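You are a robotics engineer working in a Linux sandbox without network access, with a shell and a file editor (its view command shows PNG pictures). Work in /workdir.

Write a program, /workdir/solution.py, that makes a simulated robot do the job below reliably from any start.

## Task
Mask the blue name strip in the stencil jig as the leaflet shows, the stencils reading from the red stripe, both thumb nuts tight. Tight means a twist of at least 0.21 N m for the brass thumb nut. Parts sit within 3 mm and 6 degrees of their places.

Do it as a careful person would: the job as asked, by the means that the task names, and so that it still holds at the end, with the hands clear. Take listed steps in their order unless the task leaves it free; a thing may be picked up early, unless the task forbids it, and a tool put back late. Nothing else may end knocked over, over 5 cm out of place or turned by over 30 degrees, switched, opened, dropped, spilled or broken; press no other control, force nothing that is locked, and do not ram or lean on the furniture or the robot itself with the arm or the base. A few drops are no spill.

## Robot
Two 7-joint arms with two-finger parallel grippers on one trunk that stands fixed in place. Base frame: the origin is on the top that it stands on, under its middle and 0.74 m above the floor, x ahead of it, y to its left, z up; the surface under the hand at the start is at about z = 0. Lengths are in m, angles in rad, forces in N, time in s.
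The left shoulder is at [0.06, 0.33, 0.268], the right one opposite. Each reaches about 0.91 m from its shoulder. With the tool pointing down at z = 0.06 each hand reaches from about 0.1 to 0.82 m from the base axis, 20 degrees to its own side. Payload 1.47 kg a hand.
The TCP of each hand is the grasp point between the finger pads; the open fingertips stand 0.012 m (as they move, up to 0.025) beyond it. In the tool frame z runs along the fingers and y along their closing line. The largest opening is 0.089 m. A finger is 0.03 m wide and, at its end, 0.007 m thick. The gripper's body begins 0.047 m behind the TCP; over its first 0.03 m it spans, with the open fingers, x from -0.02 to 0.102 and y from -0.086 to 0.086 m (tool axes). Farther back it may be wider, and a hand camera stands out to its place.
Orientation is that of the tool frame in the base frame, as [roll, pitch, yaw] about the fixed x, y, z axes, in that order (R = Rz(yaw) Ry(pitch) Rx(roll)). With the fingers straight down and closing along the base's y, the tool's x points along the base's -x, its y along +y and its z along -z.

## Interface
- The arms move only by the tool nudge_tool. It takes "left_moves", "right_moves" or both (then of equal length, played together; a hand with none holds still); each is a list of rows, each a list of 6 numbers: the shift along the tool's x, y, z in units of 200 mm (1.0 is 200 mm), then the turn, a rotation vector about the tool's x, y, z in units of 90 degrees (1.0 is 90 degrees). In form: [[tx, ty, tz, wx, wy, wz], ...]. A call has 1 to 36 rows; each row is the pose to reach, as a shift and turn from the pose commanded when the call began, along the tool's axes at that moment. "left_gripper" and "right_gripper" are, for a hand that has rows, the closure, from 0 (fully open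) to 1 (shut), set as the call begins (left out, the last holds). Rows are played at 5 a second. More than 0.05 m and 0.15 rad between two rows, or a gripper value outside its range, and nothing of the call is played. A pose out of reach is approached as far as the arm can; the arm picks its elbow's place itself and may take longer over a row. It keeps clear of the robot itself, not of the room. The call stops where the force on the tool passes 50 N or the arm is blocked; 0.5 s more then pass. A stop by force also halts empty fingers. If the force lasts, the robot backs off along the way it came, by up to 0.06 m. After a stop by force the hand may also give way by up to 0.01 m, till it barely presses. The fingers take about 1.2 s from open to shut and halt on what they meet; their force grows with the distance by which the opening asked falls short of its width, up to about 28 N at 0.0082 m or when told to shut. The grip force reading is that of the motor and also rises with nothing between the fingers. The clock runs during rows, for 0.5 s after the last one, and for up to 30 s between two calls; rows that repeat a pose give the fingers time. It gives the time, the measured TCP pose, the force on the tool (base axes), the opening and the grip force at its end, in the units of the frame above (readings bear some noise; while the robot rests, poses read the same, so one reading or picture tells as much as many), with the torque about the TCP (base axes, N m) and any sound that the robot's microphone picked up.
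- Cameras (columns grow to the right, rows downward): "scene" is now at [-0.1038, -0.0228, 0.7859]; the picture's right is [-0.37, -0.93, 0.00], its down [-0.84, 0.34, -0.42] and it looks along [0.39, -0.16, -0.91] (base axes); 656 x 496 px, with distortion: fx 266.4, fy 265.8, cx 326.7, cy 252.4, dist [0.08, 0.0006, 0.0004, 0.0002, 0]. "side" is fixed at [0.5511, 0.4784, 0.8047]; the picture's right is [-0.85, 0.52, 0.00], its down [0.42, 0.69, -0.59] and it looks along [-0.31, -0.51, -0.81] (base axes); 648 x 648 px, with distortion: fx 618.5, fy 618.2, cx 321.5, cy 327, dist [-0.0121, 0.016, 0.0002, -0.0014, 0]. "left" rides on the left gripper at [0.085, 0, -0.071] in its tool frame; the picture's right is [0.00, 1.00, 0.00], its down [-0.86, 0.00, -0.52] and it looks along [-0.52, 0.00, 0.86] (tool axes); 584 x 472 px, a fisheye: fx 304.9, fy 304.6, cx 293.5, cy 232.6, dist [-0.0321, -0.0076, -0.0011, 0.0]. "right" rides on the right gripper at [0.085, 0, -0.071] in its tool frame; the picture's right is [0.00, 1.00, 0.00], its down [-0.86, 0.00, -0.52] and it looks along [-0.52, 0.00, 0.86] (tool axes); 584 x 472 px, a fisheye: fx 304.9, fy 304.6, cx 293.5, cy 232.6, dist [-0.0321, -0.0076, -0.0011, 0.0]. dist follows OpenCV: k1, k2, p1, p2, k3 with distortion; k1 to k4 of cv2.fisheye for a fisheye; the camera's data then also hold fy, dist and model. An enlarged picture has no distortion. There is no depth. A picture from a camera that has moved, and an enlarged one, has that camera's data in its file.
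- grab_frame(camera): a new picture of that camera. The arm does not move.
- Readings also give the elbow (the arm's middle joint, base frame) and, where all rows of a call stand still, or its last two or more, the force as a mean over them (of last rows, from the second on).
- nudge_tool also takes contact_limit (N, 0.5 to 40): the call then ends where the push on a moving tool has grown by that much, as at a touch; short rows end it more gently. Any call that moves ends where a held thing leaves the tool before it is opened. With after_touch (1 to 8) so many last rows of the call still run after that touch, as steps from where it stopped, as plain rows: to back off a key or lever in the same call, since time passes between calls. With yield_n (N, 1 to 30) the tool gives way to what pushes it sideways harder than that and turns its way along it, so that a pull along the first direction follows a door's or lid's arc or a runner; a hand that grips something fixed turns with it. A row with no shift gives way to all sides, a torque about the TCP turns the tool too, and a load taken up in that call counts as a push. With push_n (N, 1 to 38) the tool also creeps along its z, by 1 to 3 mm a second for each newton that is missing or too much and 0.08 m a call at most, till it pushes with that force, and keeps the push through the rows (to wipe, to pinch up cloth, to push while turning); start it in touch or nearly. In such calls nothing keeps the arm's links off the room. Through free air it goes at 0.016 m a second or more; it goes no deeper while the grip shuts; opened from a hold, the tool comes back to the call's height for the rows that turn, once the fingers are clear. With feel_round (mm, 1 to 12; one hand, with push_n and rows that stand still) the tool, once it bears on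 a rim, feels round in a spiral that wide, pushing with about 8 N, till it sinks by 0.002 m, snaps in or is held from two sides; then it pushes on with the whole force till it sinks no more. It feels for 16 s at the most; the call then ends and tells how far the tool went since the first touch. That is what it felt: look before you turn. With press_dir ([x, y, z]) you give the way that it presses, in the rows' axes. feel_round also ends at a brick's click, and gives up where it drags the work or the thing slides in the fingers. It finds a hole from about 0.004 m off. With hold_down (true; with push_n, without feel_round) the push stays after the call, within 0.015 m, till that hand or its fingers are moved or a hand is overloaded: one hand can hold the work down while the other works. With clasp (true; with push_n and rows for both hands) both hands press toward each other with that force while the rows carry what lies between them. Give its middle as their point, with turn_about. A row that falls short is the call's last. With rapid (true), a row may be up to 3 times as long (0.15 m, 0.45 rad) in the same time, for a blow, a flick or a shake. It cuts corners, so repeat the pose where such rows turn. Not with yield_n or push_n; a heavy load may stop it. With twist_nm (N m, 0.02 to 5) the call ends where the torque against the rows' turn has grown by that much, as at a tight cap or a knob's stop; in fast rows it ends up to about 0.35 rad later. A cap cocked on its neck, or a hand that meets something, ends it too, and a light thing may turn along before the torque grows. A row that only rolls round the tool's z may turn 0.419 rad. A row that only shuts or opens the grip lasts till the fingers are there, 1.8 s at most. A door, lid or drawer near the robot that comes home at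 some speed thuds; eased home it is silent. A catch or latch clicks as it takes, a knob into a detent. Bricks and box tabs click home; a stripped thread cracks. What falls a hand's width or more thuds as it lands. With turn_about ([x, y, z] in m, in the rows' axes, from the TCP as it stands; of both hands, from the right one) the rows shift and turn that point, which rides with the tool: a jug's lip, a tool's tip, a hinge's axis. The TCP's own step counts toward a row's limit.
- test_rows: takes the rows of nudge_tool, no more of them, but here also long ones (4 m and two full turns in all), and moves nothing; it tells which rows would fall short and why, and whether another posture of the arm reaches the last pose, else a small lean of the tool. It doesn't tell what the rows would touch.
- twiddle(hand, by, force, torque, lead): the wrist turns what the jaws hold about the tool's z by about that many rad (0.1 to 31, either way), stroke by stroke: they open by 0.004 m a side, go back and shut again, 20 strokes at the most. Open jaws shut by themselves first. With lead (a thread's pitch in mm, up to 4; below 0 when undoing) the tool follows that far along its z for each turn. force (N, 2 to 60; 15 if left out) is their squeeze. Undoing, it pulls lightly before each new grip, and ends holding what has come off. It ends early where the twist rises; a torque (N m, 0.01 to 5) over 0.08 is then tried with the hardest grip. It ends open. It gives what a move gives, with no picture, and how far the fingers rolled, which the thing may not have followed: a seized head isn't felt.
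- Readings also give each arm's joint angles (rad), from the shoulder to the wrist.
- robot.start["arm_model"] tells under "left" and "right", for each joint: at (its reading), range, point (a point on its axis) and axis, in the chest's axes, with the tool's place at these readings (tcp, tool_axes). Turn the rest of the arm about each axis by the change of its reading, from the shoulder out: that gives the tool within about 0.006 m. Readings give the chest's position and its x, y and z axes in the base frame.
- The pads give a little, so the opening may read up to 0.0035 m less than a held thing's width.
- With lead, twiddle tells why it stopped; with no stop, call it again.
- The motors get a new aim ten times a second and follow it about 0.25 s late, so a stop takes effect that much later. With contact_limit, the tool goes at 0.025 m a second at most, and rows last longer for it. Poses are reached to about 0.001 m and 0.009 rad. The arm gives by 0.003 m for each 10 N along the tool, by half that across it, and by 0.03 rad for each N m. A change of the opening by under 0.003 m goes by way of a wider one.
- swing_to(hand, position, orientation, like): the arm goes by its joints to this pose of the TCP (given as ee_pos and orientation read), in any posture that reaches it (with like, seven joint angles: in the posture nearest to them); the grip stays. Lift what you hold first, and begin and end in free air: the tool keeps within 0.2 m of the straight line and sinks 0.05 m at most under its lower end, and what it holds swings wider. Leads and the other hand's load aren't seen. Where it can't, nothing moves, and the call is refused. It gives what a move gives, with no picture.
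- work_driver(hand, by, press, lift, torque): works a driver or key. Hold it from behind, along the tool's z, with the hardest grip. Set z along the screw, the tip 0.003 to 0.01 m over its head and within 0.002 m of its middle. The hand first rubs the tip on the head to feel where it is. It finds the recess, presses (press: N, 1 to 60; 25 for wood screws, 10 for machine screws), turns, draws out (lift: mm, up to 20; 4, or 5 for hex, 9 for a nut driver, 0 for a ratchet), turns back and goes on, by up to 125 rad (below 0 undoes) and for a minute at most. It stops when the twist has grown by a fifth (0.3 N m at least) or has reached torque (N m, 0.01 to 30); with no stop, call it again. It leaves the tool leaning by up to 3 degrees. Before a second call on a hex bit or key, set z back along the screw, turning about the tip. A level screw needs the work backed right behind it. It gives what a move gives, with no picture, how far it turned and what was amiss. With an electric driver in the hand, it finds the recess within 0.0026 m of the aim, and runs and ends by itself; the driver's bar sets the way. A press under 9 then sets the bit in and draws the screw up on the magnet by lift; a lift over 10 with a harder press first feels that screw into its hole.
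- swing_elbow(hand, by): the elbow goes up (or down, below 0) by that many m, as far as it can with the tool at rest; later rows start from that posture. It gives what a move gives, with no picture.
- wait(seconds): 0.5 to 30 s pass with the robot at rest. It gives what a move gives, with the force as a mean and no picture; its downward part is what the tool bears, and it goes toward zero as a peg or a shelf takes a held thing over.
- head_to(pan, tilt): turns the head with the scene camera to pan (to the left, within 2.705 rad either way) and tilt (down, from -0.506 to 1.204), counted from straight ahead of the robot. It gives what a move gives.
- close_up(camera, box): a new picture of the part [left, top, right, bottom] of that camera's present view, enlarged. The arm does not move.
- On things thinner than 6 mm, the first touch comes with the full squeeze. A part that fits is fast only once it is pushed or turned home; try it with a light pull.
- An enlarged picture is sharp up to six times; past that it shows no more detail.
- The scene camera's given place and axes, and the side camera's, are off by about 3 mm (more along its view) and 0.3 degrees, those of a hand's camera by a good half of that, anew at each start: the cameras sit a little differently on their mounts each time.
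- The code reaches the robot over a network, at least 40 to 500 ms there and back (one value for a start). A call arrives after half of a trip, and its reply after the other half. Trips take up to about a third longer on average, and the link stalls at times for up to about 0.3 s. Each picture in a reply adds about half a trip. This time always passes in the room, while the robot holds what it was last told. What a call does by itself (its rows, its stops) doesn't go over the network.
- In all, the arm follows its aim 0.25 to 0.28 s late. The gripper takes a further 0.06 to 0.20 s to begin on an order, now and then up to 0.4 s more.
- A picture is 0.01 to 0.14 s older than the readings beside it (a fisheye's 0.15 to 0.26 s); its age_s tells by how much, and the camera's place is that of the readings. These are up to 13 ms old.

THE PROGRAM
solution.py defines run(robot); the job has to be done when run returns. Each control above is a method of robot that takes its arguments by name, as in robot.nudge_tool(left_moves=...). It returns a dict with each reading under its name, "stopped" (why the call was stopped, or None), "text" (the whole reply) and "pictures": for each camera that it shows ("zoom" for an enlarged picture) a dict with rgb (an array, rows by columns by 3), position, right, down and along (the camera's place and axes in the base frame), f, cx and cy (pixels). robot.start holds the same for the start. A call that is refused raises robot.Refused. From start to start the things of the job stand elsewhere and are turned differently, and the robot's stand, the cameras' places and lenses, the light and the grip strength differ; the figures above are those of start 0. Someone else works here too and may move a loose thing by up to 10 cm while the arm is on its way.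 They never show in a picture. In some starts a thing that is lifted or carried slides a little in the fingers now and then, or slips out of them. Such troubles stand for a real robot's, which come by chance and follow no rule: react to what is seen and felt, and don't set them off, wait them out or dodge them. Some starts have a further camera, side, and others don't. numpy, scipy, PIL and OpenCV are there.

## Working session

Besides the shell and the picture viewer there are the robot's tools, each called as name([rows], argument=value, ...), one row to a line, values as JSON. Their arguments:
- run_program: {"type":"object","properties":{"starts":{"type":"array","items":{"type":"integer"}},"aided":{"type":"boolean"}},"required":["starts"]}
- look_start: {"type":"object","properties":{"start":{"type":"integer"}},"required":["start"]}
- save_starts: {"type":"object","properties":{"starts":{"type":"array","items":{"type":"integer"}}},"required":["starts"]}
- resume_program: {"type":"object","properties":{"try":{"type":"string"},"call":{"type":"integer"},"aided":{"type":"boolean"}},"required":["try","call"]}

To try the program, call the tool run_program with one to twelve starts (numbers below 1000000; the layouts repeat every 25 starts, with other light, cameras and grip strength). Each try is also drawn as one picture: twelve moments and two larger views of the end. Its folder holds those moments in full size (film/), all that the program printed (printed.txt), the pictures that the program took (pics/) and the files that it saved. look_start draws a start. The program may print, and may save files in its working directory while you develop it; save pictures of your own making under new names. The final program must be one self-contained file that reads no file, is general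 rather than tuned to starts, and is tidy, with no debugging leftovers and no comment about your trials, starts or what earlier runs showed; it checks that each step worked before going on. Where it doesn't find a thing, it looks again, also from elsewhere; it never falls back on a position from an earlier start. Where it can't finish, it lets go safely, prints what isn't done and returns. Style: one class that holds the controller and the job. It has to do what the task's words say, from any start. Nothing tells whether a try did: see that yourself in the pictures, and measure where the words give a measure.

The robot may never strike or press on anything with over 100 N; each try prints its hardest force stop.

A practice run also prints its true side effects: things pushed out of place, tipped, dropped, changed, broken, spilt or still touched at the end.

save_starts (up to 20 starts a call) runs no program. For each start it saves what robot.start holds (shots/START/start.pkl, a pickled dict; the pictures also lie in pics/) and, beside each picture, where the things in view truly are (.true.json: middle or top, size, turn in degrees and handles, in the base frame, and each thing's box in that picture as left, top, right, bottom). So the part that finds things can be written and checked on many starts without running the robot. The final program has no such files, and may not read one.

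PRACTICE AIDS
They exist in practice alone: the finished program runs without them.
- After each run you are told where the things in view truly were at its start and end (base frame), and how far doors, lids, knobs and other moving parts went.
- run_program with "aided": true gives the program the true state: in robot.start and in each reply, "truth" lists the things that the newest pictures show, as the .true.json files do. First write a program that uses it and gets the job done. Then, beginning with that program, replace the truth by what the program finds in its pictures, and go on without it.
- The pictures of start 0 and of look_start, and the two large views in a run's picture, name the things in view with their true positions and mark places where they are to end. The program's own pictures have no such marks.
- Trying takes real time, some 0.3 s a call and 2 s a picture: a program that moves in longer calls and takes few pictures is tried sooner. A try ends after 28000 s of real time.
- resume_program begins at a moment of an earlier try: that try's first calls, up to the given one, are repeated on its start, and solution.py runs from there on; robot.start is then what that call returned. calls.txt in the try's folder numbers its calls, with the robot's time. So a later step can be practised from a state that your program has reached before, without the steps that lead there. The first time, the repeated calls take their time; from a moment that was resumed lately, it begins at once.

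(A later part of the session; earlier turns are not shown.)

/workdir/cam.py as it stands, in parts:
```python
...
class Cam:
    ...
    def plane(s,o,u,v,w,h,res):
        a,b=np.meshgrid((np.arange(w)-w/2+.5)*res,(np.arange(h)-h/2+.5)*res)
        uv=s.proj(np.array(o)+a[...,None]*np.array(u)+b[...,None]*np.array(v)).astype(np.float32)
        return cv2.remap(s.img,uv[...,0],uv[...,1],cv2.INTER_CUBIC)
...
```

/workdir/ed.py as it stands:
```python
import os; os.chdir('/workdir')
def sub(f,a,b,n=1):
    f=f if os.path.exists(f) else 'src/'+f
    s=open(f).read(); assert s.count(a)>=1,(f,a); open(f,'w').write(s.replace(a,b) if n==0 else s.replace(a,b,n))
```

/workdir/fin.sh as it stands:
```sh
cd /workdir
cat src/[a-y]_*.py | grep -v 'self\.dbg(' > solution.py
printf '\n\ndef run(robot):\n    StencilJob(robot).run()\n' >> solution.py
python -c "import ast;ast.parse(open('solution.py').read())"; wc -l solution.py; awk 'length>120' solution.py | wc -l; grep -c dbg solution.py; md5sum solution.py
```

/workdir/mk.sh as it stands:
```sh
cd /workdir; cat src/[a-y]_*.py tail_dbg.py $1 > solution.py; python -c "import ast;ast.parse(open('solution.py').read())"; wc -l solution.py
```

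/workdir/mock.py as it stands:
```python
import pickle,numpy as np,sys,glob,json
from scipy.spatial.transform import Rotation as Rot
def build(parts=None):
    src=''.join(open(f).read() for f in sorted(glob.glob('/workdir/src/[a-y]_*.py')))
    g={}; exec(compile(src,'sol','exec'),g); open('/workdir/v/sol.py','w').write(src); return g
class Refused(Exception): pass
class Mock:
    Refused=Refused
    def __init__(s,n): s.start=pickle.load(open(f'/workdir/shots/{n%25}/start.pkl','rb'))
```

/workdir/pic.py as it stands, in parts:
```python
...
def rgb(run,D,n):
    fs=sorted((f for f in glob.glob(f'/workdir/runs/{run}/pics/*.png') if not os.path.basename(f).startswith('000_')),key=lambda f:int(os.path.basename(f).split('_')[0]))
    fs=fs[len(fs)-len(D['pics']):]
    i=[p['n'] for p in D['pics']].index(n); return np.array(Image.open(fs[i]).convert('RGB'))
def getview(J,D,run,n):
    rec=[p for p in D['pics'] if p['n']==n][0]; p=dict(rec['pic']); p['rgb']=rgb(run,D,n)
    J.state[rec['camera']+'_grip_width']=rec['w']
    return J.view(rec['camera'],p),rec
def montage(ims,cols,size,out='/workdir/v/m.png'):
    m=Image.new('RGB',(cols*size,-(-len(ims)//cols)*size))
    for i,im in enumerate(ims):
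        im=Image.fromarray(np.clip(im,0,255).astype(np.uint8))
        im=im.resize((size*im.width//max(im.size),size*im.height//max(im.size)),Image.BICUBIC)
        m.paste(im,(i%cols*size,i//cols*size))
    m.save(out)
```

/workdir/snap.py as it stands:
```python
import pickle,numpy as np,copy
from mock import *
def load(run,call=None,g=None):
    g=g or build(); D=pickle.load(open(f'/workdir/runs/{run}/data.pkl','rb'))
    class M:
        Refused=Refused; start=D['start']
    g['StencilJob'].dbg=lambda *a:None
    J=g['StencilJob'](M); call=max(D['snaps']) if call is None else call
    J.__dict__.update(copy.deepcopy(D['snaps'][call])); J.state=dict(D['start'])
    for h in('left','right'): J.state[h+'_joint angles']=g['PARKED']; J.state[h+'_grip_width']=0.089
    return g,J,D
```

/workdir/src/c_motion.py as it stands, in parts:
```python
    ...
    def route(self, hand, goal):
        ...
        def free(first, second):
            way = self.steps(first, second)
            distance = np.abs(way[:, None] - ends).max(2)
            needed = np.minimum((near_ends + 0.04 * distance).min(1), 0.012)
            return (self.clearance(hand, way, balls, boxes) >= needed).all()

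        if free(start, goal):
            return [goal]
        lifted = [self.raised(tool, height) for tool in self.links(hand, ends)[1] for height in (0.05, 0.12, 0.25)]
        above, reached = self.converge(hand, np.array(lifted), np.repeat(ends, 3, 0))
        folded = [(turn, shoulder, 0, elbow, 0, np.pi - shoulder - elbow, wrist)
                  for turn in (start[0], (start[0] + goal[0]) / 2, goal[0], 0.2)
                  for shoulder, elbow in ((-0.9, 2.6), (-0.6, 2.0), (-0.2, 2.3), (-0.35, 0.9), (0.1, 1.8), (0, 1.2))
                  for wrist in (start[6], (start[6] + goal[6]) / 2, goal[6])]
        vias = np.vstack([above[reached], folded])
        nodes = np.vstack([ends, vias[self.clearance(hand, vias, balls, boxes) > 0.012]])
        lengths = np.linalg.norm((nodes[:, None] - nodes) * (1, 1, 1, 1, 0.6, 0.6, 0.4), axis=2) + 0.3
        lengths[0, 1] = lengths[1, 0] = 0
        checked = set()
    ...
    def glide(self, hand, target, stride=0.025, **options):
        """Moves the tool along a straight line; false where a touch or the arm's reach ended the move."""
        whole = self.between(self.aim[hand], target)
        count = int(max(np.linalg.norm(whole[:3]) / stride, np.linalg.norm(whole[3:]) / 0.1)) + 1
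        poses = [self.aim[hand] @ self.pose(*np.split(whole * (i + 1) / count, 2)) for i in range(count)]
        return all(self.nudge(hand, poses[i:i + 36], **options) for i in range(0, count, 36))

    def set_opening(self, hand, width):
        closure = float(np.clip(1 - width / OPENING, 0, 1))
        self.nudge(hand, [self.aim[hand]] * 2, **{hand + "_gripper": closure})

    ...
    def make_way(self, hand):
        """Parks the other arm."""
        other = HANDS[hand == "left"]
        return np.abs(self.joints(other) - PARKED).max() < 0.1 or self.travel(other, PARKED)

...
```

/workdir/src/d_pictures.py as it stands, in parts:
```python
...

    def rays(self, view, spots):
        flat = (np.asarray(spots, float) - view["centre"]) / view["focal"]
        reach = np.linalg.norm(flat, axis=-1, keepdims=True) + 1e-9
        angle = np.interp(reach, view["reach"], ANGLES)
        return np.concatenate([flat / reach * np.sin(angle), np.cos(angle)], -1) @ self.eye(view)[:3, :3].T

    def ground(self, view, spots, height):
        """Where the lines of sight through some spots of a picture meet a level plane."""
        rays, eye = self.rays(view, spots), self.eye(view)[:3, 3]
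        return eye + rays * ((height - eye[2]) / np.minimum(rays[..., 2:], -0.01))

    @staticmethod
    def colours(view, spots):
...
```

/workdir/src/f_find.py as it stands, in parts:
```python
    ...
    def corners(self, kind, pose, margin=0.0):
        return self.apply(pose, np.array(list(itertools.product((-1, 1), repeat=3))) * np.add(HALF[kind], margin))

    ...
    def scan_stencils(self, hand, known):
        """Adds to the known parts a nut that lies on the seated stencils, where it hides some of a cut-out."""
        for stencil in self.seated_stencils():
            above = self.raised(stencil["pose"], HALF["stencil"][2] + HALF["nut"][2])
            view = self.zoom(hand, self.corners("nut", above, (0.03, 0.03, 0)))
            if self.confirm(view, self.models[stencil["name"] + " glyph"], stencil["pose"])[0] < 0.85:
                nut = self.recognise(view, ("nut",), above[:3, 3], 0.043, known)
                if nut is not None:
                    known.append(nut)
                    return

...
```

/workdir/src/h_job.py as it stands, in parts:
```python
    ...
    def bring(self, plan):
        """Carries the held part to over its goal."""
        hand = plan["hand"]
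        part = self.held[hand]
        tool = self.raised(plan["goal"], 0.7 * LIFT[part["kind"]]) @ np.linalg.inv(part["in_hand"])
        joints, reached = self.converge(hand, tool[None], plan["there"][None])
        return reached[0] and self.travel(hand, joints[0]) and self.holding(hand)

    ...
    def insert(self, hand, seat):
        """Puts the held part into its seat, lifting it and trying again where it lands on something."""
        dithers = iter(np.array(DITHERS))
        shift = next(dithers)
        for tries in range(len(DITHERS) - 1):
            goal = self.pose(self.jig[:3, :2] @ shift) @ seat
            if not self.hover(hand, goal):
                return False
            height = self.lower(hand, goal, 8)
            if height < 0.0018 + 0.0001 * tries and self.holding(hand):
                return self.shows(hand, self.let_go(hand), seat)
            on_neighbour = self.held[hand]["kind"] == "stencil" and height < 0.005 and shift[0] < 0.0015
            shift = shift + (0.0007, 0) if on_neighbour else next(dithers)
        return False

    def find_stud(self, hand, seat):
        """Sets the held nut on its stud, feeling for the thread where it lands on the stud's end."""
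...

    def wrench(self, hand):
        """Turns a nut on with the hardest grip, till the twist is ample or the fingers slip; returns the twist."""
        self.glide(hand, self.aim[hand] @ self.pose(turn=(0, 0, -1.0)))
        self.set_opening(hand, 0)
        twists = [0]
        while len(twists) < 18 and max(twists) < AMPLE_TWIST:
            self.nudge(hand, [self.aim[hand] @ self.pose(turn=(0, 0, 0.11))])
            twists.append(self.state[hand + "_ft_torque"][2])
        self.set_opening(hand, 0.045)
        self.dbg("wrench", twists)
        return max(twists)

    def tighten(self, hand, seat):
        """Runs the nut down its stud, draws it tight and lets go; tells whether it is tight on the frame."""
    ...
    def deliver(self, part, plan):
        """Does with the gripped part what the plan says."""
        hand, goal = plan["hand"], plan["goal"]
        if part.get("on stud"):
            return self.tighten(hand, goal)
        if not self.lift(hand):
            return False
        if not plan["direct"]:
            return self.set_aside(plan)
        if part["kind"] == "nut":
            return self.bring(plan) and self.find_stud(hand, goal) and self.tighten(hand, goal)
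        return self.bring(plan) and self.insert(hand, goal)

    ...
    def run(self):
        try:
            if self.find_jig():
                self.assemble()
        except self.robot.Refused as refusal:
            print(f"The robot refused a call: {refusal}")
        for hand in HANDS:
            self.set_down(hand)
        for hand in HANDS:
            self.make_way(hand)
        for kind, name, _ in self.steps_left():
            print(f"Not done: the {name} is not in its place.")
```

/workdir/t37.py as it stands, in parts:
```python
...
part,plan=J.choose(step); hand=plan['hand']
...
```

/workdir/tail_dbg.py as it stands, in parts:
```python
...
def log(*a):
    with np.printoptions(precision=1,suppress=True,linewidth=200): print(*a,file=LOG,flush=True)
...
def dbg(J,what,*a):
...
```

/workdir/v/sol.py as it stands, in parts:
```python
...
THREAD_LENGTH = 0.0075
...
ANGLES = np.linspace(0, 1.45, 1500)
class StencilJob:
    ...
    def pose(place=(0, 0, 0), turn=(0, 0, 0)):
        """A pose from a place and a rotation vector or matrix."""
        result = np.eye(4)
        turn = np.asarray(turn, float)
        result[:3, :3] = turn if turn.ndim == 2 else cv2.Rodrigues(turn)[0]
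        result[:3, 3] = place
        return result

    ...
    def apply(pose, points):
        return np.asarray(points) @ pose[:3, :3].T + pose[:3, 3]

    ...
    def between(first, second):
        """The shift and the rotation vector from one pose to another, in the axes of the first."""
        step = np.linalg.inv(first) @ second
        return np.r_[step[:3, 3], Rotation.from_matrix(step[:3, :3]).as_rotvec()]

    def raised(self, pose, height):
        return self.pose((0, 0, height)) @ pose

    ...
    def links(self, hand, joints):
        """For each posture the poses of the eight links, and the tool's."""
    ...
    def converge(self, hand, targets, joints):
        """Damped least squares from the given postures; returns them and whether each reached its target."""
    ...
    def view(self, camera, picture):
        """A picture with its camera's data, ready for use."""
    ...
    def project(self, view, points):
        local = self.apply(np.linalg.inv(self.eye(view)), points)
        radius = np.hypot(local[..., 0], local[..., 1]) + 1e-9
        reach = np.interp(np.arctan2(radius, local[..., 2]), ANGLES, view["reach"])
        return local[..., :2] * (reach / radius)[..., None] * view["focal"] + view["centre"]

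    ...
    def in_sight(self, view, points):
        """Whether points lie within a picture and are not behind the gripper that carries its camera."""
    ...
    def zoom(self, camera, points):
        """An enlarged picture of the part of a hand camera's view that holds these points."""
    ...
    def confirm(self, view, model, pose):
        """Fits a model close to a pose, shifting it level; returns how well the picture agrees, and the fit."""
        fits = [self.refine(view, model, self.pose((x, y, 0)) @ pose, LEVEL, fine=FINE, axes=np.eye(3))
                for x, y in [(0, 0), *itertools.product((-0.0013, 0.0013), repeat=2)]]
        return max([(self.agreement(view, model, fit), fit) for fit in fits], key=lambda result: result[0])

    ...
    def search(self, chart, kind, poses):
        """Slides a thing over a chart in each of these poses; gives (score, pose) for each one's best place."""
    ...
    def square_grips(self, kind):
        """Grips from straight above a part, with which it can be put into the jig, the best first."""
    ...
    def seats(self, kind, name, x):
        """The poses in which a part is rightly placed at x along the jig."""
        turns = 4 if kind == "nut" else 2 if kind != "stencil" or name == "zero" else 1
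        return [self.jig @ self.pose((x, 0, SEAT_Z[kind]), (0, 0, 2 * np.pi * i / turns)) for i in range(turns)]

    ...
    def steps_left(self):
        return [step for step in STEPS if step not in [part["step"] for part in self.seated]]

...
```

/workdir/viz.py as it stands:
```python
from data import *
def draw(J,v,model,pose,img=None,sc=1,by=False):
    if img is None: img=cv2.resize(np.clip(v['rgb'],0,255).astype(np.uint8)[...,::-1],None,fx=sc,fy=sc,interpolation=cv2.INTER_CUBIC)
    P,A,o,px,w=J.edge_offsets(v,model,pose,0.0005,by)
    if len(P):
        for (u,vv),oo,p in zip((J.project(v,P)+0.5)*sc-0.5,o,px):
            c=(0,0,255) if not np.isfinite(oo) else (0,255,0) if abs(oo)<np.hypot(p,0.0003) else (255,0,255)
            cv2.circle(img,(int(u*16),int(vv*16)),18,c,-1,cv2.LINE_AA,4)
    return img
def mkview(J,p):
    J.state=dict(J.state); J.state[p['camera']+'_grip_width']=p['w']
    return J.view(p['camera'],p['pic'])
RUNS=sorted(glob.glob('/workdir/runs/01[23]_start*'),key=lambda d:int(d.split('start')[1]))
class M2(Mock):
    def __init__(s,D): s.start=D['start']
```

```bash
cd /workdir && cat > t38.py <<'E'
import glob,re,numpy as np
for f in sorted(glob.glob('runs/03[4-8]_start*/log.txt')):
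    seq=[];kind=None;err=''
    for l in open(f):
        w=l.split()
        if ' plan ' in l: kind=w[3]; direct=w[5]
        if ' lowered ' in l:
            F=[float(x) for x in re.search(r'\[(.*?)\]',l).group(1).split()]
            seq.append(f"{w[3]}"+(f"(a{-F[1]:+.0f},c{F[0]:+.0f})" if max(abs(F[0]),abs(F[1]))>1.8 else ''))
        if ' attempt ' in l:
            if len(seq)>1 and kind not in('nut',): print(f[5:-8],kind,' '.join(seq))
            seq=[]
E
python t38.py > v/ins.txt; wc -l v/ins.txt; grep -v -E "^\S+ \S+ (1[0-9]\.[0-9] )+-?[01]\.[0-9]$" v/ins.txt | tail -70
```

```text
60 v/ins.txt
034_start13 letter 2.9 0.5
034_start16 strip 4.2 9.1 0.9
034_start16 zero 3.5 3.2(a+2,c+0) 2.7(a+3,c-0) 0.2
034_start17 zero 3.1 4.4 5.8 3.2 0.1
034_start18 arrow 3.3 -0.0
034_start18 letter 3.0 4.0 6.2 3.9 6.0 0.2(a-4,c+1)
034_start18 star 3.1 3.0 2.3
034_start21 one 2.6 3.2 0.1
034_start21 zero 2.7(a+2,c-1) 15.8 0.3
034_start22 letter 3.3(a+3,c-1) 3.0 2.9 0.2
034_start22 star 3.1 2.9 3.0 0.1
034_start24 one 2.7 0.0
034_start24 zero 17.0 3.4 0.6
034_start24 frame 4.1 0.1
037_start100 zero 2.7 16.0 0.2
037_start100 letter 17.1 16.1 17.4 3.3 16.4 0.2
037_start101 one 2.8 2.3
037_start102 strip 8.4 0.9(a+1,c-2)
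037_start102 letter 2.9 0.1
037_start103 strip 8.8 4.7 0.6
037_start103 one 3.2(a+2,c+0) -0.5(a-2,c-2)
037_start104 strip 9.4(a+1,c-2) 3.9 9.4 0.9(a-0,c+3)
037_start104 one 16.8 15.8 16.5 3.4 3.6 0.6(a-2,c+2)
037_start104 zero 15.7 3.1(a-0,c-3) 16.5 16.2 3.0
037_start104 zero 3.1 0.3
037_start104 star 16.1 3.2 0.8
037_start105 one 3.3 0.3(a-1,c+2)
037_start105 zero 2.6(a+3,c-0) 2.6(a+3,c-0) 16.1 2.2
037_start105 zero 2.4 15.7 2.2
037_start116 frame 19.5 8.4 9.3 19.1 0.2
037_start118 strip 10.3 10.2 10.3(a+0,c-2) 9.9 1.5
037_start118 zero 3.3(a+3,c-1) 17.5 2.6
037_start118 zero 4.0 0.4
037_start118 star 3.0(a+2,c-0) 0.2
037_start121 one 2.4 0.4
037_start122 strip 4.3(a+2,c+0) 8.4(a+2,c+2) 1.5(a-2,c+0)
037_start14 letter 2.6(a-3,c+0) -0.6
038_start107 letter 2.5(a+2,c-3) 2.5(a+2,c-1) 0.4
038_start107 frame 7.5 0.2
038_start108 one 2.5(a-5,c-1) 15.7(a-2,c-2) -0.1(a-3,c+0)
038_start108 zero 2.7 16.0 0.5
038_start110 star 2.3(a+4,c-2) 0.2
038_start111 strip 5.2(a-0,c+3) 0.9
038_start111 zero 2.8(a+1,c-2) 0.3
038_start113 strip 8.6 5.1(a+4,c-0) 9.6 5.6 0.7
038_start113 star 3.1(a+4,c-1) 0.3
038_start117 one 2.5(a-2,c-1) 3.9(a-4,c-1) 4.2(a-3,c-1) 4.6(a-4,c-2) 0.0
038_start117 zero 2.2 2.3 2.3 -0.1
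038_start117 letter 2.4 0.0
038_start120 arrow 2.9(a-4,c-1) 3.3(a-5,c-1) 5.6 0.9
038_start120 zero 2.4(a-4,c-1) 3.9(a-4,c+0) 16.0 2.6(a-3,c-1) 3.3(a-3,c-0) 4.8(a-6,c-2) 5.4 3.9(a-6,c-1) 0.1
038_start120 star 2.7(a-3,c-0) 4.0(a-4,c-1) 3.7(a-3,c-1) 5.5 3.5(a-5,c-2) 4.4(a-4,c-2) 4.0(a-5,c-0) 6.4 -0.1
```

```bash
cd /workdir && cat > t39.py <<'E'
import glob,re,numpy as np
n=0
for f in sorted(glob.glob('runs/03[0-8]_start*/log.txt')):
    for l in open(f):
        if ' held ' in l and 'brass' in l:
            a=[np.array([float(x) for x in m.split()]) for m in re.findall(r'\[(.*?)\]',l)]; n+=1
            if np.abs(a[2]).max()>2.2 or np.abs(a[0]).max()>2.5: print(f[5:-8],l.strip()[:130])
print(n)
E
python t39.py; grep -l "measure_held\|'held'" t*.py; cat pic.py | head -40
```

```text
031_start700014 #354 t643 held 0.78 n18 [ 2.7  0.1 -0. ] [-16.1  59.4 -27.2] err [-0.7  0.   1.2] brass tilt 4/4 w 0.0287
031_start700014 #458 t985 held 0.69 n18 [-0.5  0.1  0.1] [-3.1 -3.7  4.9] err [-0.4  0.2  2.3] brass tilt 92/93 w 0.0287
031_start800016 #489 t878 held 0.71 n18 [-1.1 -0.3  4.8] [ 1.2 -5.2  4.5] err [-0.8  1.9 -1.7] brass tilt 0/0 w 0.0287
034_start16 #278 t439 held 0.73 n18 [-2.1 -0.3  5. ] [ 4.8 -8.   6.2] err [ 0.1  0.4 -0.4] brass tilt 0/1 w 0.0286
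034_start22 #310 t710 held 0.57 n18 [-2.7  0.2 -0. ] [  0.2 -77.2  20.7] err [-2.7 -0.2 -2.5] brass tilt 4/0 w 0.0297
034_start38 #427 t972 held 0.84 n1 [1.8 0.4 0.1] [-28.8 -81.4  19.3] err [-0.6  0.1  2.6] brass tilt 39/39 w 0.0287
037_start14 #462 t996 held 0.78 n18 [3.2 0.3 0.1] [-16.8  43.7  -2.2] err [ 2.7 -1.5  2.4] brass tilt 3/3 w 0.0287
037_start14 #491 t1060 held 0.74 n18 [3.8 0.1 0.1] [-13.1 -18.8   5.1] err [ 2.6 -1.4  3.3] brass tilt 2/2 w 0.0289
037_start14 #530 t1149 held 0.86 n1 [ 1.3 -0.  -0. ] [-3.9 12.  -4.8] err [-0.2 -2.6  0.7] brass tilt 1/1 w 0.0292
037_start14 #536 t1164 held 0.90 n1 [0.6 0.  0. ] [-19.4  30.8  -0.1] err [ 0.8 -2.3  1.1] brass tilt 2/2 w 0.0292
037_start14 #542 t1181 held 0.86 n1 [0.7 0.1 0.1] [-27.2  25.7  -4.8] err [ 1.4 -3.3  1.6] brass tilt 2/2 w 0.0292
037_start14 #548 t1203 held 0.81 n1 [0.8 0.1 0.1] [-33.9  38.8  -9.4] err [ 1.7 -2.9  2.4] brass tilt 3/3 w 0.0296
037_start14 #551 t1206 held 0.79 n18 [0.2 0.  0. ] [-2.9 10.9  2.3] err [ 2.4 -3.4  1.6] brass tilt 1/1 w 0.0296
038_start107 #351 t808 held 0.61 n18 [-6.6 -0.   4.7] [  11.  -183.6   15.4] err [-4.7 -0.1 -7.3] brass tilt 11/0 w 0.0286
038_start110 #313 t517 held 0.69 n18 [ 3.5 -0.3  0.1] [  6.9  55.7 -10.4] err [1.6 4.7 3.5] brass tilt 3/0 w 0.0289
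038_start115 #321 t658 held 0.74 n18 [ 3.4 -0.2  0.1] [-26.4 150.7 -26.2] err [ 1.2 -0.2  2.4] brass tilt 9/7 w 0.0303
038_start119 #348 t818 held 0.67 n18 [2.6 0.1 5.1] [ 6.  25.8  9.6] err [-0.7 -2.7  2.8] brass tilt 2/1 w 0.0288
173
t25.py
t35.py
tail_dbg.py
import json,glob,numpy as np,os
from PIL import Image
def rgb(run,D,n):
    fs=sorted((f for f in glob.glob(f'/workdir/runs/{run}/pics/*.png') if not os.path.basename(f).startswith('000_')),key=lambda f:int(os.path.basename(f).split('_')[0]))
    fs=fs[len(fs)-len(D['pics']):]
    i=[p['n'] for p in D['pics']].index(n); return np.array(Image.open(fs[i]).convert('RGB'))
def getview(J,D,run,n):
    rec=[p for p in D['pics'] if p['n']==n][0]; p=dict(rec['pic']); p['rgb']=rgb(run,D,n)
    J.state[rec['camera']+'_grip_width']=rec['w']
    return J.view(rec['camera'],p),rec
def montage(ims,cols,size,out='/workdir/v/m.png'):
    m=Image.new('RGB',(cols*size,-(-len(ims)//cols)*size))
    for i,im in enumerate(ims):
        im=Image.fromarray(np.clip(im,0,255).astype(np.uint8))
        im=im.resize((size*im.width//max(im.size),size*im.height//max(im.size)),Image.BICUBIC)
        m.paste(im,(i%cols*size,i//cols*size))
    m.save(out)
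```

```bash
cd /workdir && cat > t40.py <<'E'
from snap import *
from pic import *
import cv2
ims=[]
for run,n in (('038_start107',351),('038_start110',313),('038_start119',348),('034_start22',310),('038_start115',321),('034_start16',278)):
    g,J,D=load(run,n); view,rec=getview(J,D,run,n)
    ev=[e for e in D['ev'] if e[0]=='held' and D['pics'][e[1]]['n']==n][0]
    im=rgb(run,D,n).copy(); m=J.models['nut']
    for p in J.project(view,J.apply(ev[3],m['points'])): cv2.circle(im,tuple(int(v) for v in p),1,(255,0,0),-1)
    tool=view['given']@np.linalg.inv(J.pose(g['CAMERA_PLACE'],g['CAMERA_AXES']))
    for p in J.project(view,J.apply(tool@ev[2]['in_hand'],m['points'])): cv2.circle(im,tuple(int(v) for v in p),1,(0,0,255),-1)
    ims.append(im)
montage(ims,3,420)
E
python t40.py; grep -A14 "^#348 " runs/038_start119/log.txt | cut -c1-200;  grep -A8 "^#313 " runs/038_start110/log.txt | cut -c1-200
```

```text
#348 t818 held 0.67 n18 [2.6 0.1 5.1] [ 6.  25.8  9.6] err [-0.7 -2.7  2.8] brass tilt 2/1 w 0.0288
#351 t825 lowered 5.9 [ 0.3 -0.3  0.2] [-3.  0.  0.] 5.9
#352 t835 felt 2.9 [-0.0002, -0.004, -0.0031] [0.7 0.4 1.1]
#353 t930 twiddle 6.7 [-0.2  0.7 -0.5] [ 1. -2. -3.] 
  #354 STOP twiddle the grip shut on nothing
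#354 t960 twiddle 9.3 [ 0.9 -0.6  1. ] [-6.  0.  1.] 
#358 t964 shows nut 0.66 [-0.4 -0.7  0.4 28.7]
#358 t964 tighten FAILED
#358 t964 attempt nut [[0.372, -0.259, 0.0]]
#367 t984 scan right known 9 doubtful [[0.38, -0.27, 0.07]]
#378 t997 scan right known 9 doubtful [[0.69, 0.14, 0.02], [0.69, 0.23, 0.02]]
#384 t997 survey nut:0.78/0.16
#384 t997 plan nut left DETOUR 2.91 [ 339.  -188.1   67.2]
#385 t1013 swing POSTURE right [0.05, -0.02, 0.08, 1.35, -0.03, 1.62, 0.06] got [0.46, -0.02, -0.32, 1.35, -0.04, 1.62, 0.06]
#390 t1025 swing POSTURE left [-0.69, -0.0, -0.05, 1.37, -0.18, 1.73, -0.84] got [-0.92, 0.0, 0.17, 1.37, -0.18, 1.74, -0.84]
#313 t517 held 0.69 n18 [ 3.5 -0.3  0.1] [  6.9  55.7 -10.4] err [1.6 4.7 3.5] brass tilt 3/0 w 0.0289
#316 t523 lowered 7.2 [-0.3  0.4 -0.2] [5. 3. 0.] 7.2
#317 t532 felt 3.8 [0.0026, 0.0019, -0.0031] [-0.5 -0.1  1.4]
#318 t597 twiddle 9.4 [ 0.   0.7 -0.9] [ 1.  0. -5.] 
#319 t659 twiddle 7.8 [-0.5 -0.6  0. ] [-3.  0.  0.] 
  #320 STOP twiddle the twist at the wrist rose to the torque asked for
#320 t693 twiddle 6.3 [-0.3 -0.2  0.1] [-1. -2. -1.] 
#324 t700 wrench [0, 0.43]
#328 t704 shows nut 0.72 [  0.6   0.    0.1 -52.6]
```

View /workdir/v/m.png

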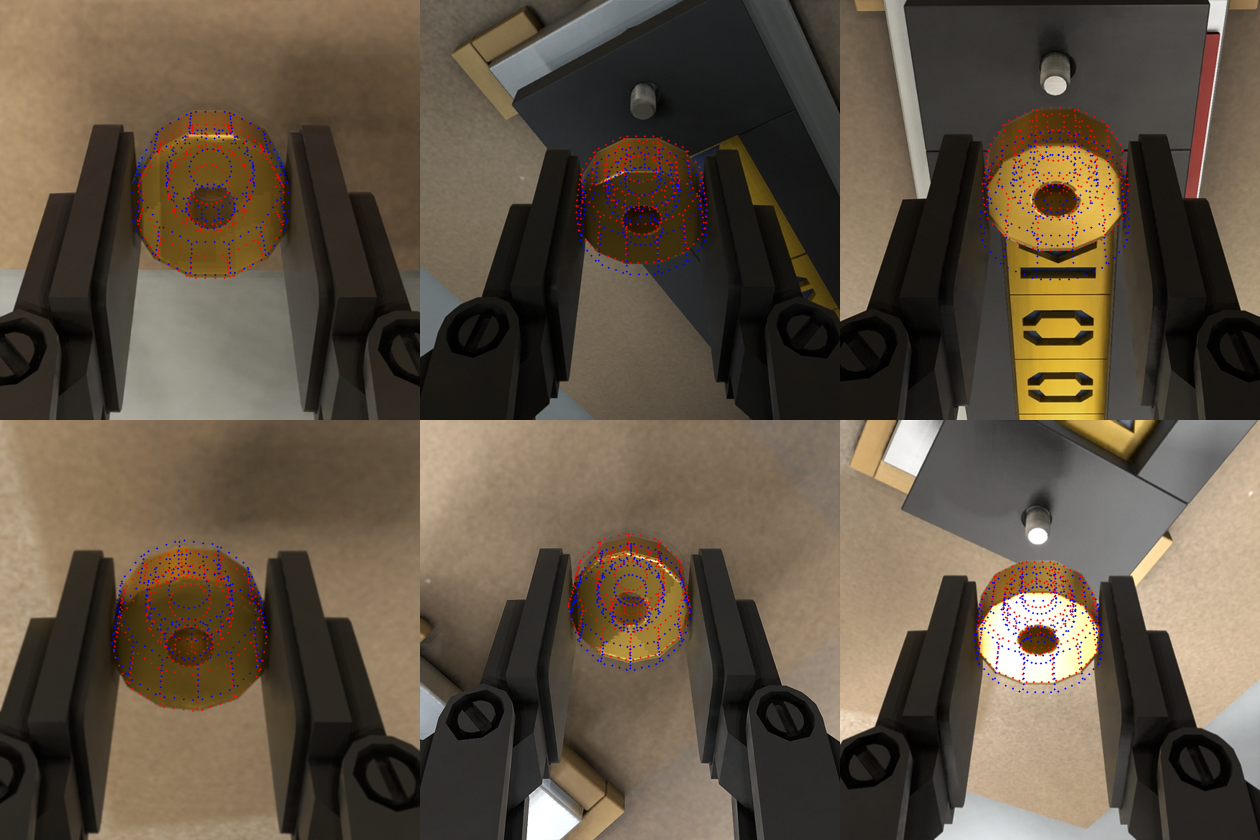

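```bash
cd /workdir && grep -A45 "^#384 t997 plan" runs/038_start119/log.txt | cut -c1-200 | grep -v POSTURE; cat > t41.py <<'E'
from snap import *
from pic import *
run='038_start119'; g,J,D=load(run)
ns=[p['n'] for p in D['pics'] if 356<=p['n']<=400]; print(ns)
for p in D['pics']:
    if p['n'] in (358,384): print(p['n'],[(t['centre'],t['tilt']) for t in p['truth'] if 'nut' in t['name']])
montage([rgb(run,D,n) for n in (358,383,384) if n in ns]+[rgb(run,D,n) for n in ns if n>385][:3],3,380)
E
python t41.py
```

```text
#384 t997 plan nut left DETOUR 2.91 [ 339.  -188.1   67.2]
#393 t1030 inspect FAILED
#393 t1030 attempt nut [[0.339, -0.188, 0.067]]
#397 t1036 scan left known 10 doubtful []
#397 t1036 survey nut:0.79/0.88
#397 t1036 plan nut left direct 0.08 [ 371.8 -254.7   65.2]
#400 t1042 seen nut 0.76 0.83 err [-0.2  0.3  0.2] brass tilt 0/0
#400 t1042 plan nut left direct 0.01 [ 371.8 -254.7   65.2]
  #406 STOP twiddle the twist at the wrist rose to the torque asked for
#406 t1125 twiddle 0.3 [-0.7  0.6  0.3] [ 2. -1. -1.] 
#426 t1151 wrench [0, 0.37, 0.25, 0.17, 0.08, 0.03, 0.39, 0.26, 0.17, 0.03, 0.16, 0.25, 0.23, 0.08, 0.09, 0.14, 0.3, 0.2]
#430 t1156 shows nut 0.70 [ -0.5   0.1   0.2 -12.4]
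#430 t1156 attempt nut ok
[358, 366, 367, 368, 369, 370, 371, 372, 373, 376, 377, 378, 379, 380, 381, 382, 383, 384, 393, 396, 397, 400]
358 [([0.372, -0.255, 0.065], 0), ([0.372, 0.037, 0.062], 0)]
384 [([0.372, -0.255, 0.065], 0), ([0.372, 0.037, 0.062], 0)]
```

View /workdir/v/m.png

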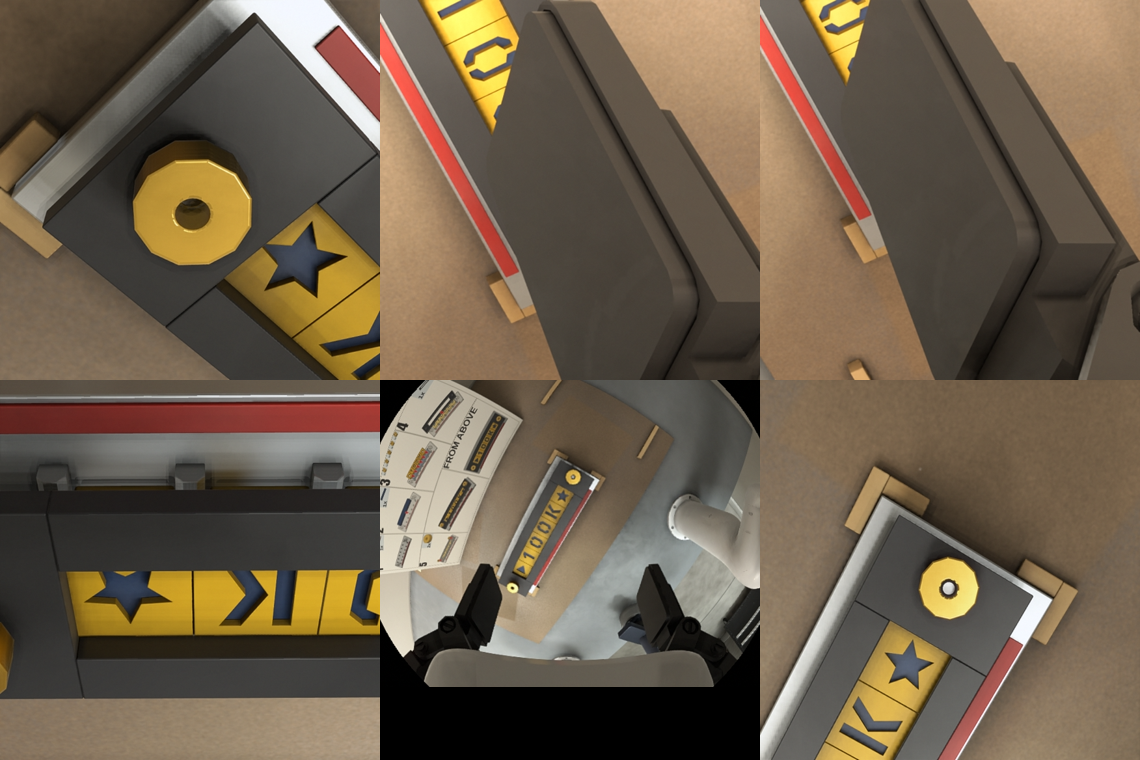

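```bash
cd /workdir && rm -rf src_bak_038 && cp -r src src_bak_038 && cat > e1.py <<'E'
from ed import sub
sub('c_motion.py','''        lifted = [self.raised(tool, height) for tool in self.links(hand, ends)[1] for height in (0.05, 0.12, 0.25)]
        above, reached = self.converge(hand, np.array(lifted), np.repeat(ends, 3, 0))
''','''        homeward = -0.08 * self.arms[hand]["side"]
        shifts = [(0, 0, 0.05), (0, 0, 0.12), (0, 0, 0.25), (0.1, 0, 0.02), (0.05, homeward, 0.02)]
        lifted = [self.pose(shift) @ tool for tool in self.links(hand, ends)[1] for shift in shifts]
        above, reached = self.converge(hand, np.array(lifted), np.repeat(ends, len(shifts), 0))
''')
sub('c_motion.py','PARKED).max() < 0.1 or','PARKED).max() < 0.15 or')
sub('h_job.py','''            on_neighbour = self.held[hand]["kind"] == "stencil" and height < 0.005 and shift[0] < 0.0015
            shift = shift + (0.0007, 0) if on_neighbour else next(dithers)
''','''            # A peg's chamfer pushes a stencil toward its slot; one that lies just too high is on its neighbour.
            push = self.jig[:3, 0] @ self.state[hand + "_force"]
            if self.held[hand]["kind"] == "stencil" and height < 0.005 and abs(shift[0]) < 0.0015:
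                shift = shift + (0.0007 if push > -2 else -0.0007, 0)
            else:
                shift = next(dithers)
''')
sub('h_job.py','''    def wrench(self, hand):''','''    def regrip(self, plan):
        """Takes a nut that stands on its thread in the planned grip again, if it has slid in the fingers."""
        hand = plan["hand"]
        target = self.raised(plan["goal"], THREAD_LENGTH) @ plan["tool"]
        self.dbg("regrip", (self.tool(hand)[:3, 3] - target[:3, 3]) * 1000)
        if np.linalg.norm(self.tool(hand)[:3, 3] - target[:3, 3]) < 0.0035:
            return True
        self.set_opening(hand, plan["width"] + 0.016)
        self.held[hand]["in_hand"] = np.linalg.inv(plan["tool"])
        return self.glide(hand, target, 0.002, contact_limit=6)

    def wrench(self, hand):''')
sub('h_job.py','''            return self.bring(plan) and self.find_stud(hand, goal) and self.tighten(hand, goal)''',
'''            return self.bring(plan) and self.find_stud(hand, goal) and self.regrip(plan) and self.tighten(hand, goal)''')
sub('f_find.py','''            view = self.zoom(hand, self.corners("nut", above, (0.03, 0.03, 0)))
            if self.confirm(view, self.models[stencil["name"] + " glyph"], stencil["pose"])[0] < 0.85:
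''','''            view = self.zoom(hand, self.corners("nut", above, (0.03, 0.03, 0)))
            if (self.in_sight(view, self.corners("stencil", stencil["pose"])).all()
                    and self.confirm(view, self.models[stencil["name"] + " glyph"], stencil["pose"])[0] < 0.85):
''')
E
PYTHONPATH=/workdir python e1.py && sh mk.sh && python t37.py | sed -n 5,7p | cut -c1-250; sed -n '/^#35[0-3] /p' runs/038_start119/log.txt; cat x4.py
```

```text
1675 solution.py
[array([ 1.551,  0.167, -0.248,  2.207, -0.649,  0.739,  1.807]), array([1.178, 0.445, 0.013, 1.772, 0.068, 0.913, 1.149])]
0 [array([-2.8 , -0.35,  0.  ,  0.9 ,  0.  ,  2.59,  0.  ])]
((np.float64(0.0843), 'link', np.float64(8.0), 'box', 18, array([ 0.203, -0.256,  0.099])), (np.float64(0.0042), np.int64(27), np.float64(6.0), np.int64(6), np.float64(1.0)))
#351 t825 lowered 5.9 [ 0.3 -0.3  0.2] [-3.  0.  0.] 5.9
#352 t835 felt 2.9 [-0.0002, -0.004, -0.0031] [0.7 0.4 1.1]
#353 t930 twiddle 6.7 [-0.2  0.7 -0.5] [ 1. -2. -3.] 

# practice only: lets parts fall on the way, to exercise the recovery
_bring=StencilJob.bring
DROP={'strip':0.4,'stencil':0.3,'frame':0.5,'nut':0.5}
def bring(J,plan):
    if not hasattr(J,'rng'): J.rng=np.random.default_rng(int(abs(J.robot.start['left_ee_pos'][1])*1e5)); J.drops=Counter()
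    hand=plan['hand']; kind=J.held[hand]['kind']
    if J.rng.random()>DROP[kind] or J.drops[kind]>=(2 if kind=='stencil' else 1): return _bring(J,plan)
    tool=J.raised(plan['goal'],0.7*LIFT[kind])@np.linalg.inv(J.held[hand]['in_hand'])
    q,ok=J.converge(hand,tool[None],plan['there'][None]); path=J.route(hand,q[0]) if ok[0] else None
    if path is None: return False
    for p in path[:-1]: J.swing(hand,p)
    f=J.rng.uniform(0.35,1.0); J.swing(hand,J.joints(hand)+f*(path[-1]-J.joints(hand)))
    if not J.holding(hand): return False
    J.drops[kind]+=1
    p=J.apply(np.linalg.inv(J.jig),(J.tool(hand)@J.held[hand]['in_hand'])[:3,3])
    J.set_opening(hand,min(J.held[hand]['width']+0.012,OPENING)); J.state=J.robot.wait(seconds=1); J.set_opening(hand,0.0)
    log(f'#{J.robot.n} t{J.robot.t:.0f} DROPTEST',J.held[hand]['name'],f'{f:.2f}',p*1000)
    return False
StencilJob.bring=bring
```

```bash
cd /workdir && cat > e1.py <<'E'
from ed import sub
sub('f_find.py','''            if (self.in_sight(view, self.corners("stencil", stencil["pose"])).all()
                    and self.confirm(view, self.models[stencil["name"] + " glyph"], stencil["pose"])[0] < 0.85):
''','''            glyph, pose = self.models[stencil["name"] + " glyph"], stencil["pose"]
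            seen = self.in_sight(view, self.apply(pose, glyph["points"])).all()
            if seen and self.confirm(view, glyph, pose)[0] < 0.85:
''')
E
PYTHONPATH=/workdir python e1.py; grep -B12 "^#348 " runs/038_start119/log.txt | cut -c1-150; grep -B8 "^#313 " runs/038_start110/log.txt | cut -c1-150
```

```text
#300 t644 twiddle 3.1 [0.5 0.4 0.5] [-1.  1.  0.] 
#301 t706 twiddle -0.3 [-1.  -0.2 -0.9] [-3.  0. -1.] 
  #302 STOP twiddle the twist at the wrist rose to the torque asked for
#302 t741 twiddle -1.5 [-0.4 -0.3  0.2] [ 0. -1.  3.] 
#322 t766 wrench [0, 0.3, 0.24, 0.18, 0.03, 0.0, 0.38, 0.22, 0.15, 0.08, -0.05, 0.26, 0.18, 0.17, 0.02, 0.09, 0.33, 0.25]
#326 t771 shows nut 0.75 [ 0.4 -0.6  0.2 96.3]
#326 t771 attempt nut ok
#326 t771 plan nut left direct 1.42 [ 237.3 -267.3   17.6]
#336 t794 seen nut 0.91 0.96 err [ 0.2  1.  -0.4] brass tilt 0/0
#336 t794 plan nut left direct 0.93 [ 238.2 -269.    17.6]
#340 t802 shows nut 0.76 [-0.1  0.2  0.7  1.2]
#343 t809 lifted [-0.1, -0.2, -1.4] 27.7
#348 t818 held 0.67 n18 [2.6 0.1 5.1] [ 6.  25.8  9.6] err [-0.7 -2.7  2.8] brass tilt 2/1 w 0.0288
#292 t484 travel FAILED
#297 t489 scan right known 10 doubtful []
#297 t489 survey nut:0.88/0.92 nut:0.83/0.90
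#297 t489 plan nut right direct 0.4 [ 515.2 -157.    17.9]
#300 t495 seen nut 0.91 0.97 err [-0.5  0.7 -0.5] brass tilt 0/0
#300 t495 plan nut right direct 0.33 [ 514.5 -156.3   17.5]
#306 t504 shows nut 0.66 [ 0.1 -0.1  0.7  1.6]
#309 t511 lifted [0.4, 0.9, -0.8] 27.8
#313 t517 held 0.69 n18 [ 3.5 -0.3  0.1] [  6.9  55.7 -10.4] err [1.6 4.7 3.5] brass tilt 3/0 w 0.0289
```

```bash
cd /workdir && cat > x7.py <<'E'

RESUME=('038_start119',352)
def main(J):
    hand='left'; part=J.held[hand]; seat=J.seats(*J.steps_left()[0])
    grips=J.square_grips('nut')[:12]
    goal,grip=min(((s,g) for s in seat for g in grips),key=lambda o:np.linalg.norm(J.between(J.tool(hand),o[0]@o[1]['tool'])[3:]))
    plan={**grip,'hand':hand,'goal':goal}
    log(J.between(J.tool(hand),goal@grip['tool'])*1000)
    log(J.regrip(plan), J.tighten(hand,goal))
E
sh mk.sh x7.py; grep -B6 "^#292 " runs/038_start110/log.txt | cut -c1-150
```

```text
1685 solution.py
#282 t466 plan nut right direct 0.09 [ 501.9 -153.4   17.6]
#286 t473 shows nut 0.69 [0.  0.2 0.4 1.9]
#289 t480 lifted [-0.2, -0.6, -0.5] 28.1
#290 t481 lift FAILED
#290 t481 attempt nut [[0.503, -0.152, 0.0]]
  #291 STOP swing_to stopped (right hand): the held thing left the tool; the commanded pose is now the measured one
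#292 t484 travel FAILED
```

resume_program(try="038_start119", call=352, aided=true)

```text
start 119: the program ran to its end; ended at 1032 s after 29 calls; force stops 0; side effects: none; picture: runs/040_start119/film.png
truly, at the start (base frame, m): blue name strip middle [0.252, -0.11, 0.019], turned -90.0 degrees; arrow stencil middle [0.516, 0.196, 0.019], turned -170.0 degrees; one stencil middle [0.186, 0.19, 0.015], turned 116.0 degrees; zero stencil middle [0.278, 0.278, 0.015], turned 55.0 degrees; zero stencil middle [0.485, 0.114, 0.019], turned -114.0 degrees; letter stencil middle [0.47, 0.032, 0.019], turned 4.0 degrees; star stencil middle [0.415, 0.25, 0.015], turned 14.0 degrees; black clamp frame middle [0.392, -0.425, 0.022], turned 0.0 degrees; brass thumb nut middle [0.238, -0.27, 0.018], turned 98.0 degrees; brass thumb nut middle [0.508, -0.202, 0.018], turned 80.0 degrees; stencil jig middle [0.372, -0.11, 0.036], turned -90.0 degrees; stencil work board middle [0.472, -0.11, 0.009], turned -90.0 degrees; stencil leaflet middle [0.636, -0.11, 0.142], turned -90.0 degrees
truly, at the end (base frame, m): blue name strip middle [0.372, -0.109, 0.031], turned -90.0 degrees; arrow stencil middle [0.372, -0.009, 0.033], turned -90.0 degrees; one stencil middle [0.372, -0.049, 0.033], turned -90.0 degrees; zero stencil middle [0.372, -0.129, 0.033], turned 90.0 degrees; zero stencil middle [0.372, -0.089, 0.033], turned -90.0 degrees; letter stencil middle [0.372, -0.169, 0.033], turned -90.0 degrees; star stencil middle [0.372, -0.209, 0.033], turned -90.0 degrees; black clamp frame middle [0.371, -0.109, 0.048], turned 90.0 degrees; brass thumb nut middle [0.372, -0.256, 0.062], turned -126.0 degrees; brass thumb nut middle [0.372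, 0.036, 0.062], turned 51.0 degrees; stencil jig middle [0.372, -0.11, 0.036], turned -90.0 degrees; stencil work board middle [0.472, -0.11, 0.009], turned -90.0 degrees; stencil leaflet middle [0.636, -0.11, 0.142], turned -90.0 degrees
seated 9 t 1030 calls 381
```

```bash
cd /workdir && cut -c1-200 runs/040_start119/log.txt
```

```text
[-2.1 -0.  15.7  1.7 33.   6.1]
#352 t0 regrip [ 0.  -2.6  8.1]
#355 t903 twiddle 3.4 [-0.5 -0.4  0.3] [ 4. -1. -1.] 
#356 t965 twiddle 0.7 [1.2 0.6 1.2] [0. 4. 0.] 
  #357 STOP twiddle the twist at the wrist rose to the torque asked for
#357 t1000 twiddle 0.0 [ 0.3 -0.6  0.3] [ 0.  2. -1.] 
#377 t1026 wrench [0, 0.39, 0.26, 0.17, 0.05, 0.11, 0.32, 0.11, 0.12, 0.03, 0.13, 0.32, 0.16, 0.15, 0.04, 0.23, 0.28, 0.18]
#381 t1030 shows nut 0.74 [  0.6   0.2   0.5 156.5]
True True
```

```bash
cd /workdir && sh fin.sh && python - <<'E'
import ast,builtins,re
src=open('solution.py').read(); t=ast.parse(src)
print([type(n).__name__+':'+getattr(n,'name','') for n in t.body if isinstance(n,(ast.ClassDef,ast.FunctionDef))])
cls=[n for n in t.body if isinstance(n,ast.ClassDef)][0]
for f in cls.body:
    if isinstance(f,ast.FunctionDef):
        if len(re.findall(r'\b'+f.name+r'\b',src))<2: print('unused method',f.name)
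        st={n.id for n in ast.walk(f) if isinstance(n,ast.Name) and isinstance(n.ctx,ast.Store)}|{a.arg for a in f.args.args}
        ld={n.id for n in ast.walk(f) if isinstance(n,ast.Name) and isinstance(n.ctx,ast.Load)}
        u=st-ld-{'_','self'}
        if u: print(f.name,'unused',u)
for n in t.body:
    if isinstance(n,ast.Assign):
        for x in ast.walk(n.targets[0]):
            if isinstance(x,ast.Name) and len(re.findall(r'\b'+x.id+r'\b',src))<2: print('unused const',x.id)
print(re.findall(r'truth|open\(|pickle|start \d|trial',src))
E
```

```text
1583 solution.py
0
0
1b32a311e9597b51cce75bf2e81e180b  solution.py
['ClassDef:StencilJob', 'FunctionDef:run']
unused method __init__
unused method ground
run unused {'kind'}
[]
```

```bash
cd /workdir && grep -n "ground" t*.py viz.py overlay.py 2>/dev/null | head -3; cat > e1.py <<'E'
from ed import sub
sub('d_pictures.py','''    def rays(self, view, spots):
        flat = (np.asarray(spots, float) - view["centre"]) / view["focal"]
        reach = np.linalg.norm(flat, axis=-1, keepdims=True) + 1e-9
        angle = np.interp(reach, view["reach"], ANGLES)
        return np.concatenate([flat / reach * np.sin(angle), np.cos(angle)], -1) @ self.eye(view)[:3, :3].T

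    def ground(self, view, spots, height):
        """Where the lines of sight through some spots of a picture meet a level plane."""
        rays, eye = self.rays(view, spots), self.eye(view)[:3, 3]
        return eye + rays * ((height - eye[2]) / np.minimum(rays[..., 2:], -0.01))

''','')
sub('h_job.py','for kind, name, _ in self.steps_left():','for _, name, _ in self.steps_left():')
E
grep -n "self.rays\|self.ground" src/*.py; PYTHONPATH=/workdir python e1.py; grep -c "rays" src/*.py; sh fin.sh
```

```text
t24.py:9:    c=J.ground(view,view['size']/2,0.018)
t26.py:8:    c=J.ground(view,view['size']/2,0.018)
t28.py:8:    view,_=getview(J,D,run,rec['n']); c=J.ground(view,view['size']/2,0.0515)
src/d_pictures.py:36:        rays, eye = self.rays(view, spots), self.eye(view)[:3, 3]
src/a_head.py:0
src/b_kin.py:0
src/c_motion.py:0
src/d_pictures.py:0
src/e_fit.py:0
src/f_find.py:0
src/g_plan.py:0
src/h_job.py:3
1572 solution.py
0
0
de37c51f78cad54c4eae3f85a9498032  solution.py
```

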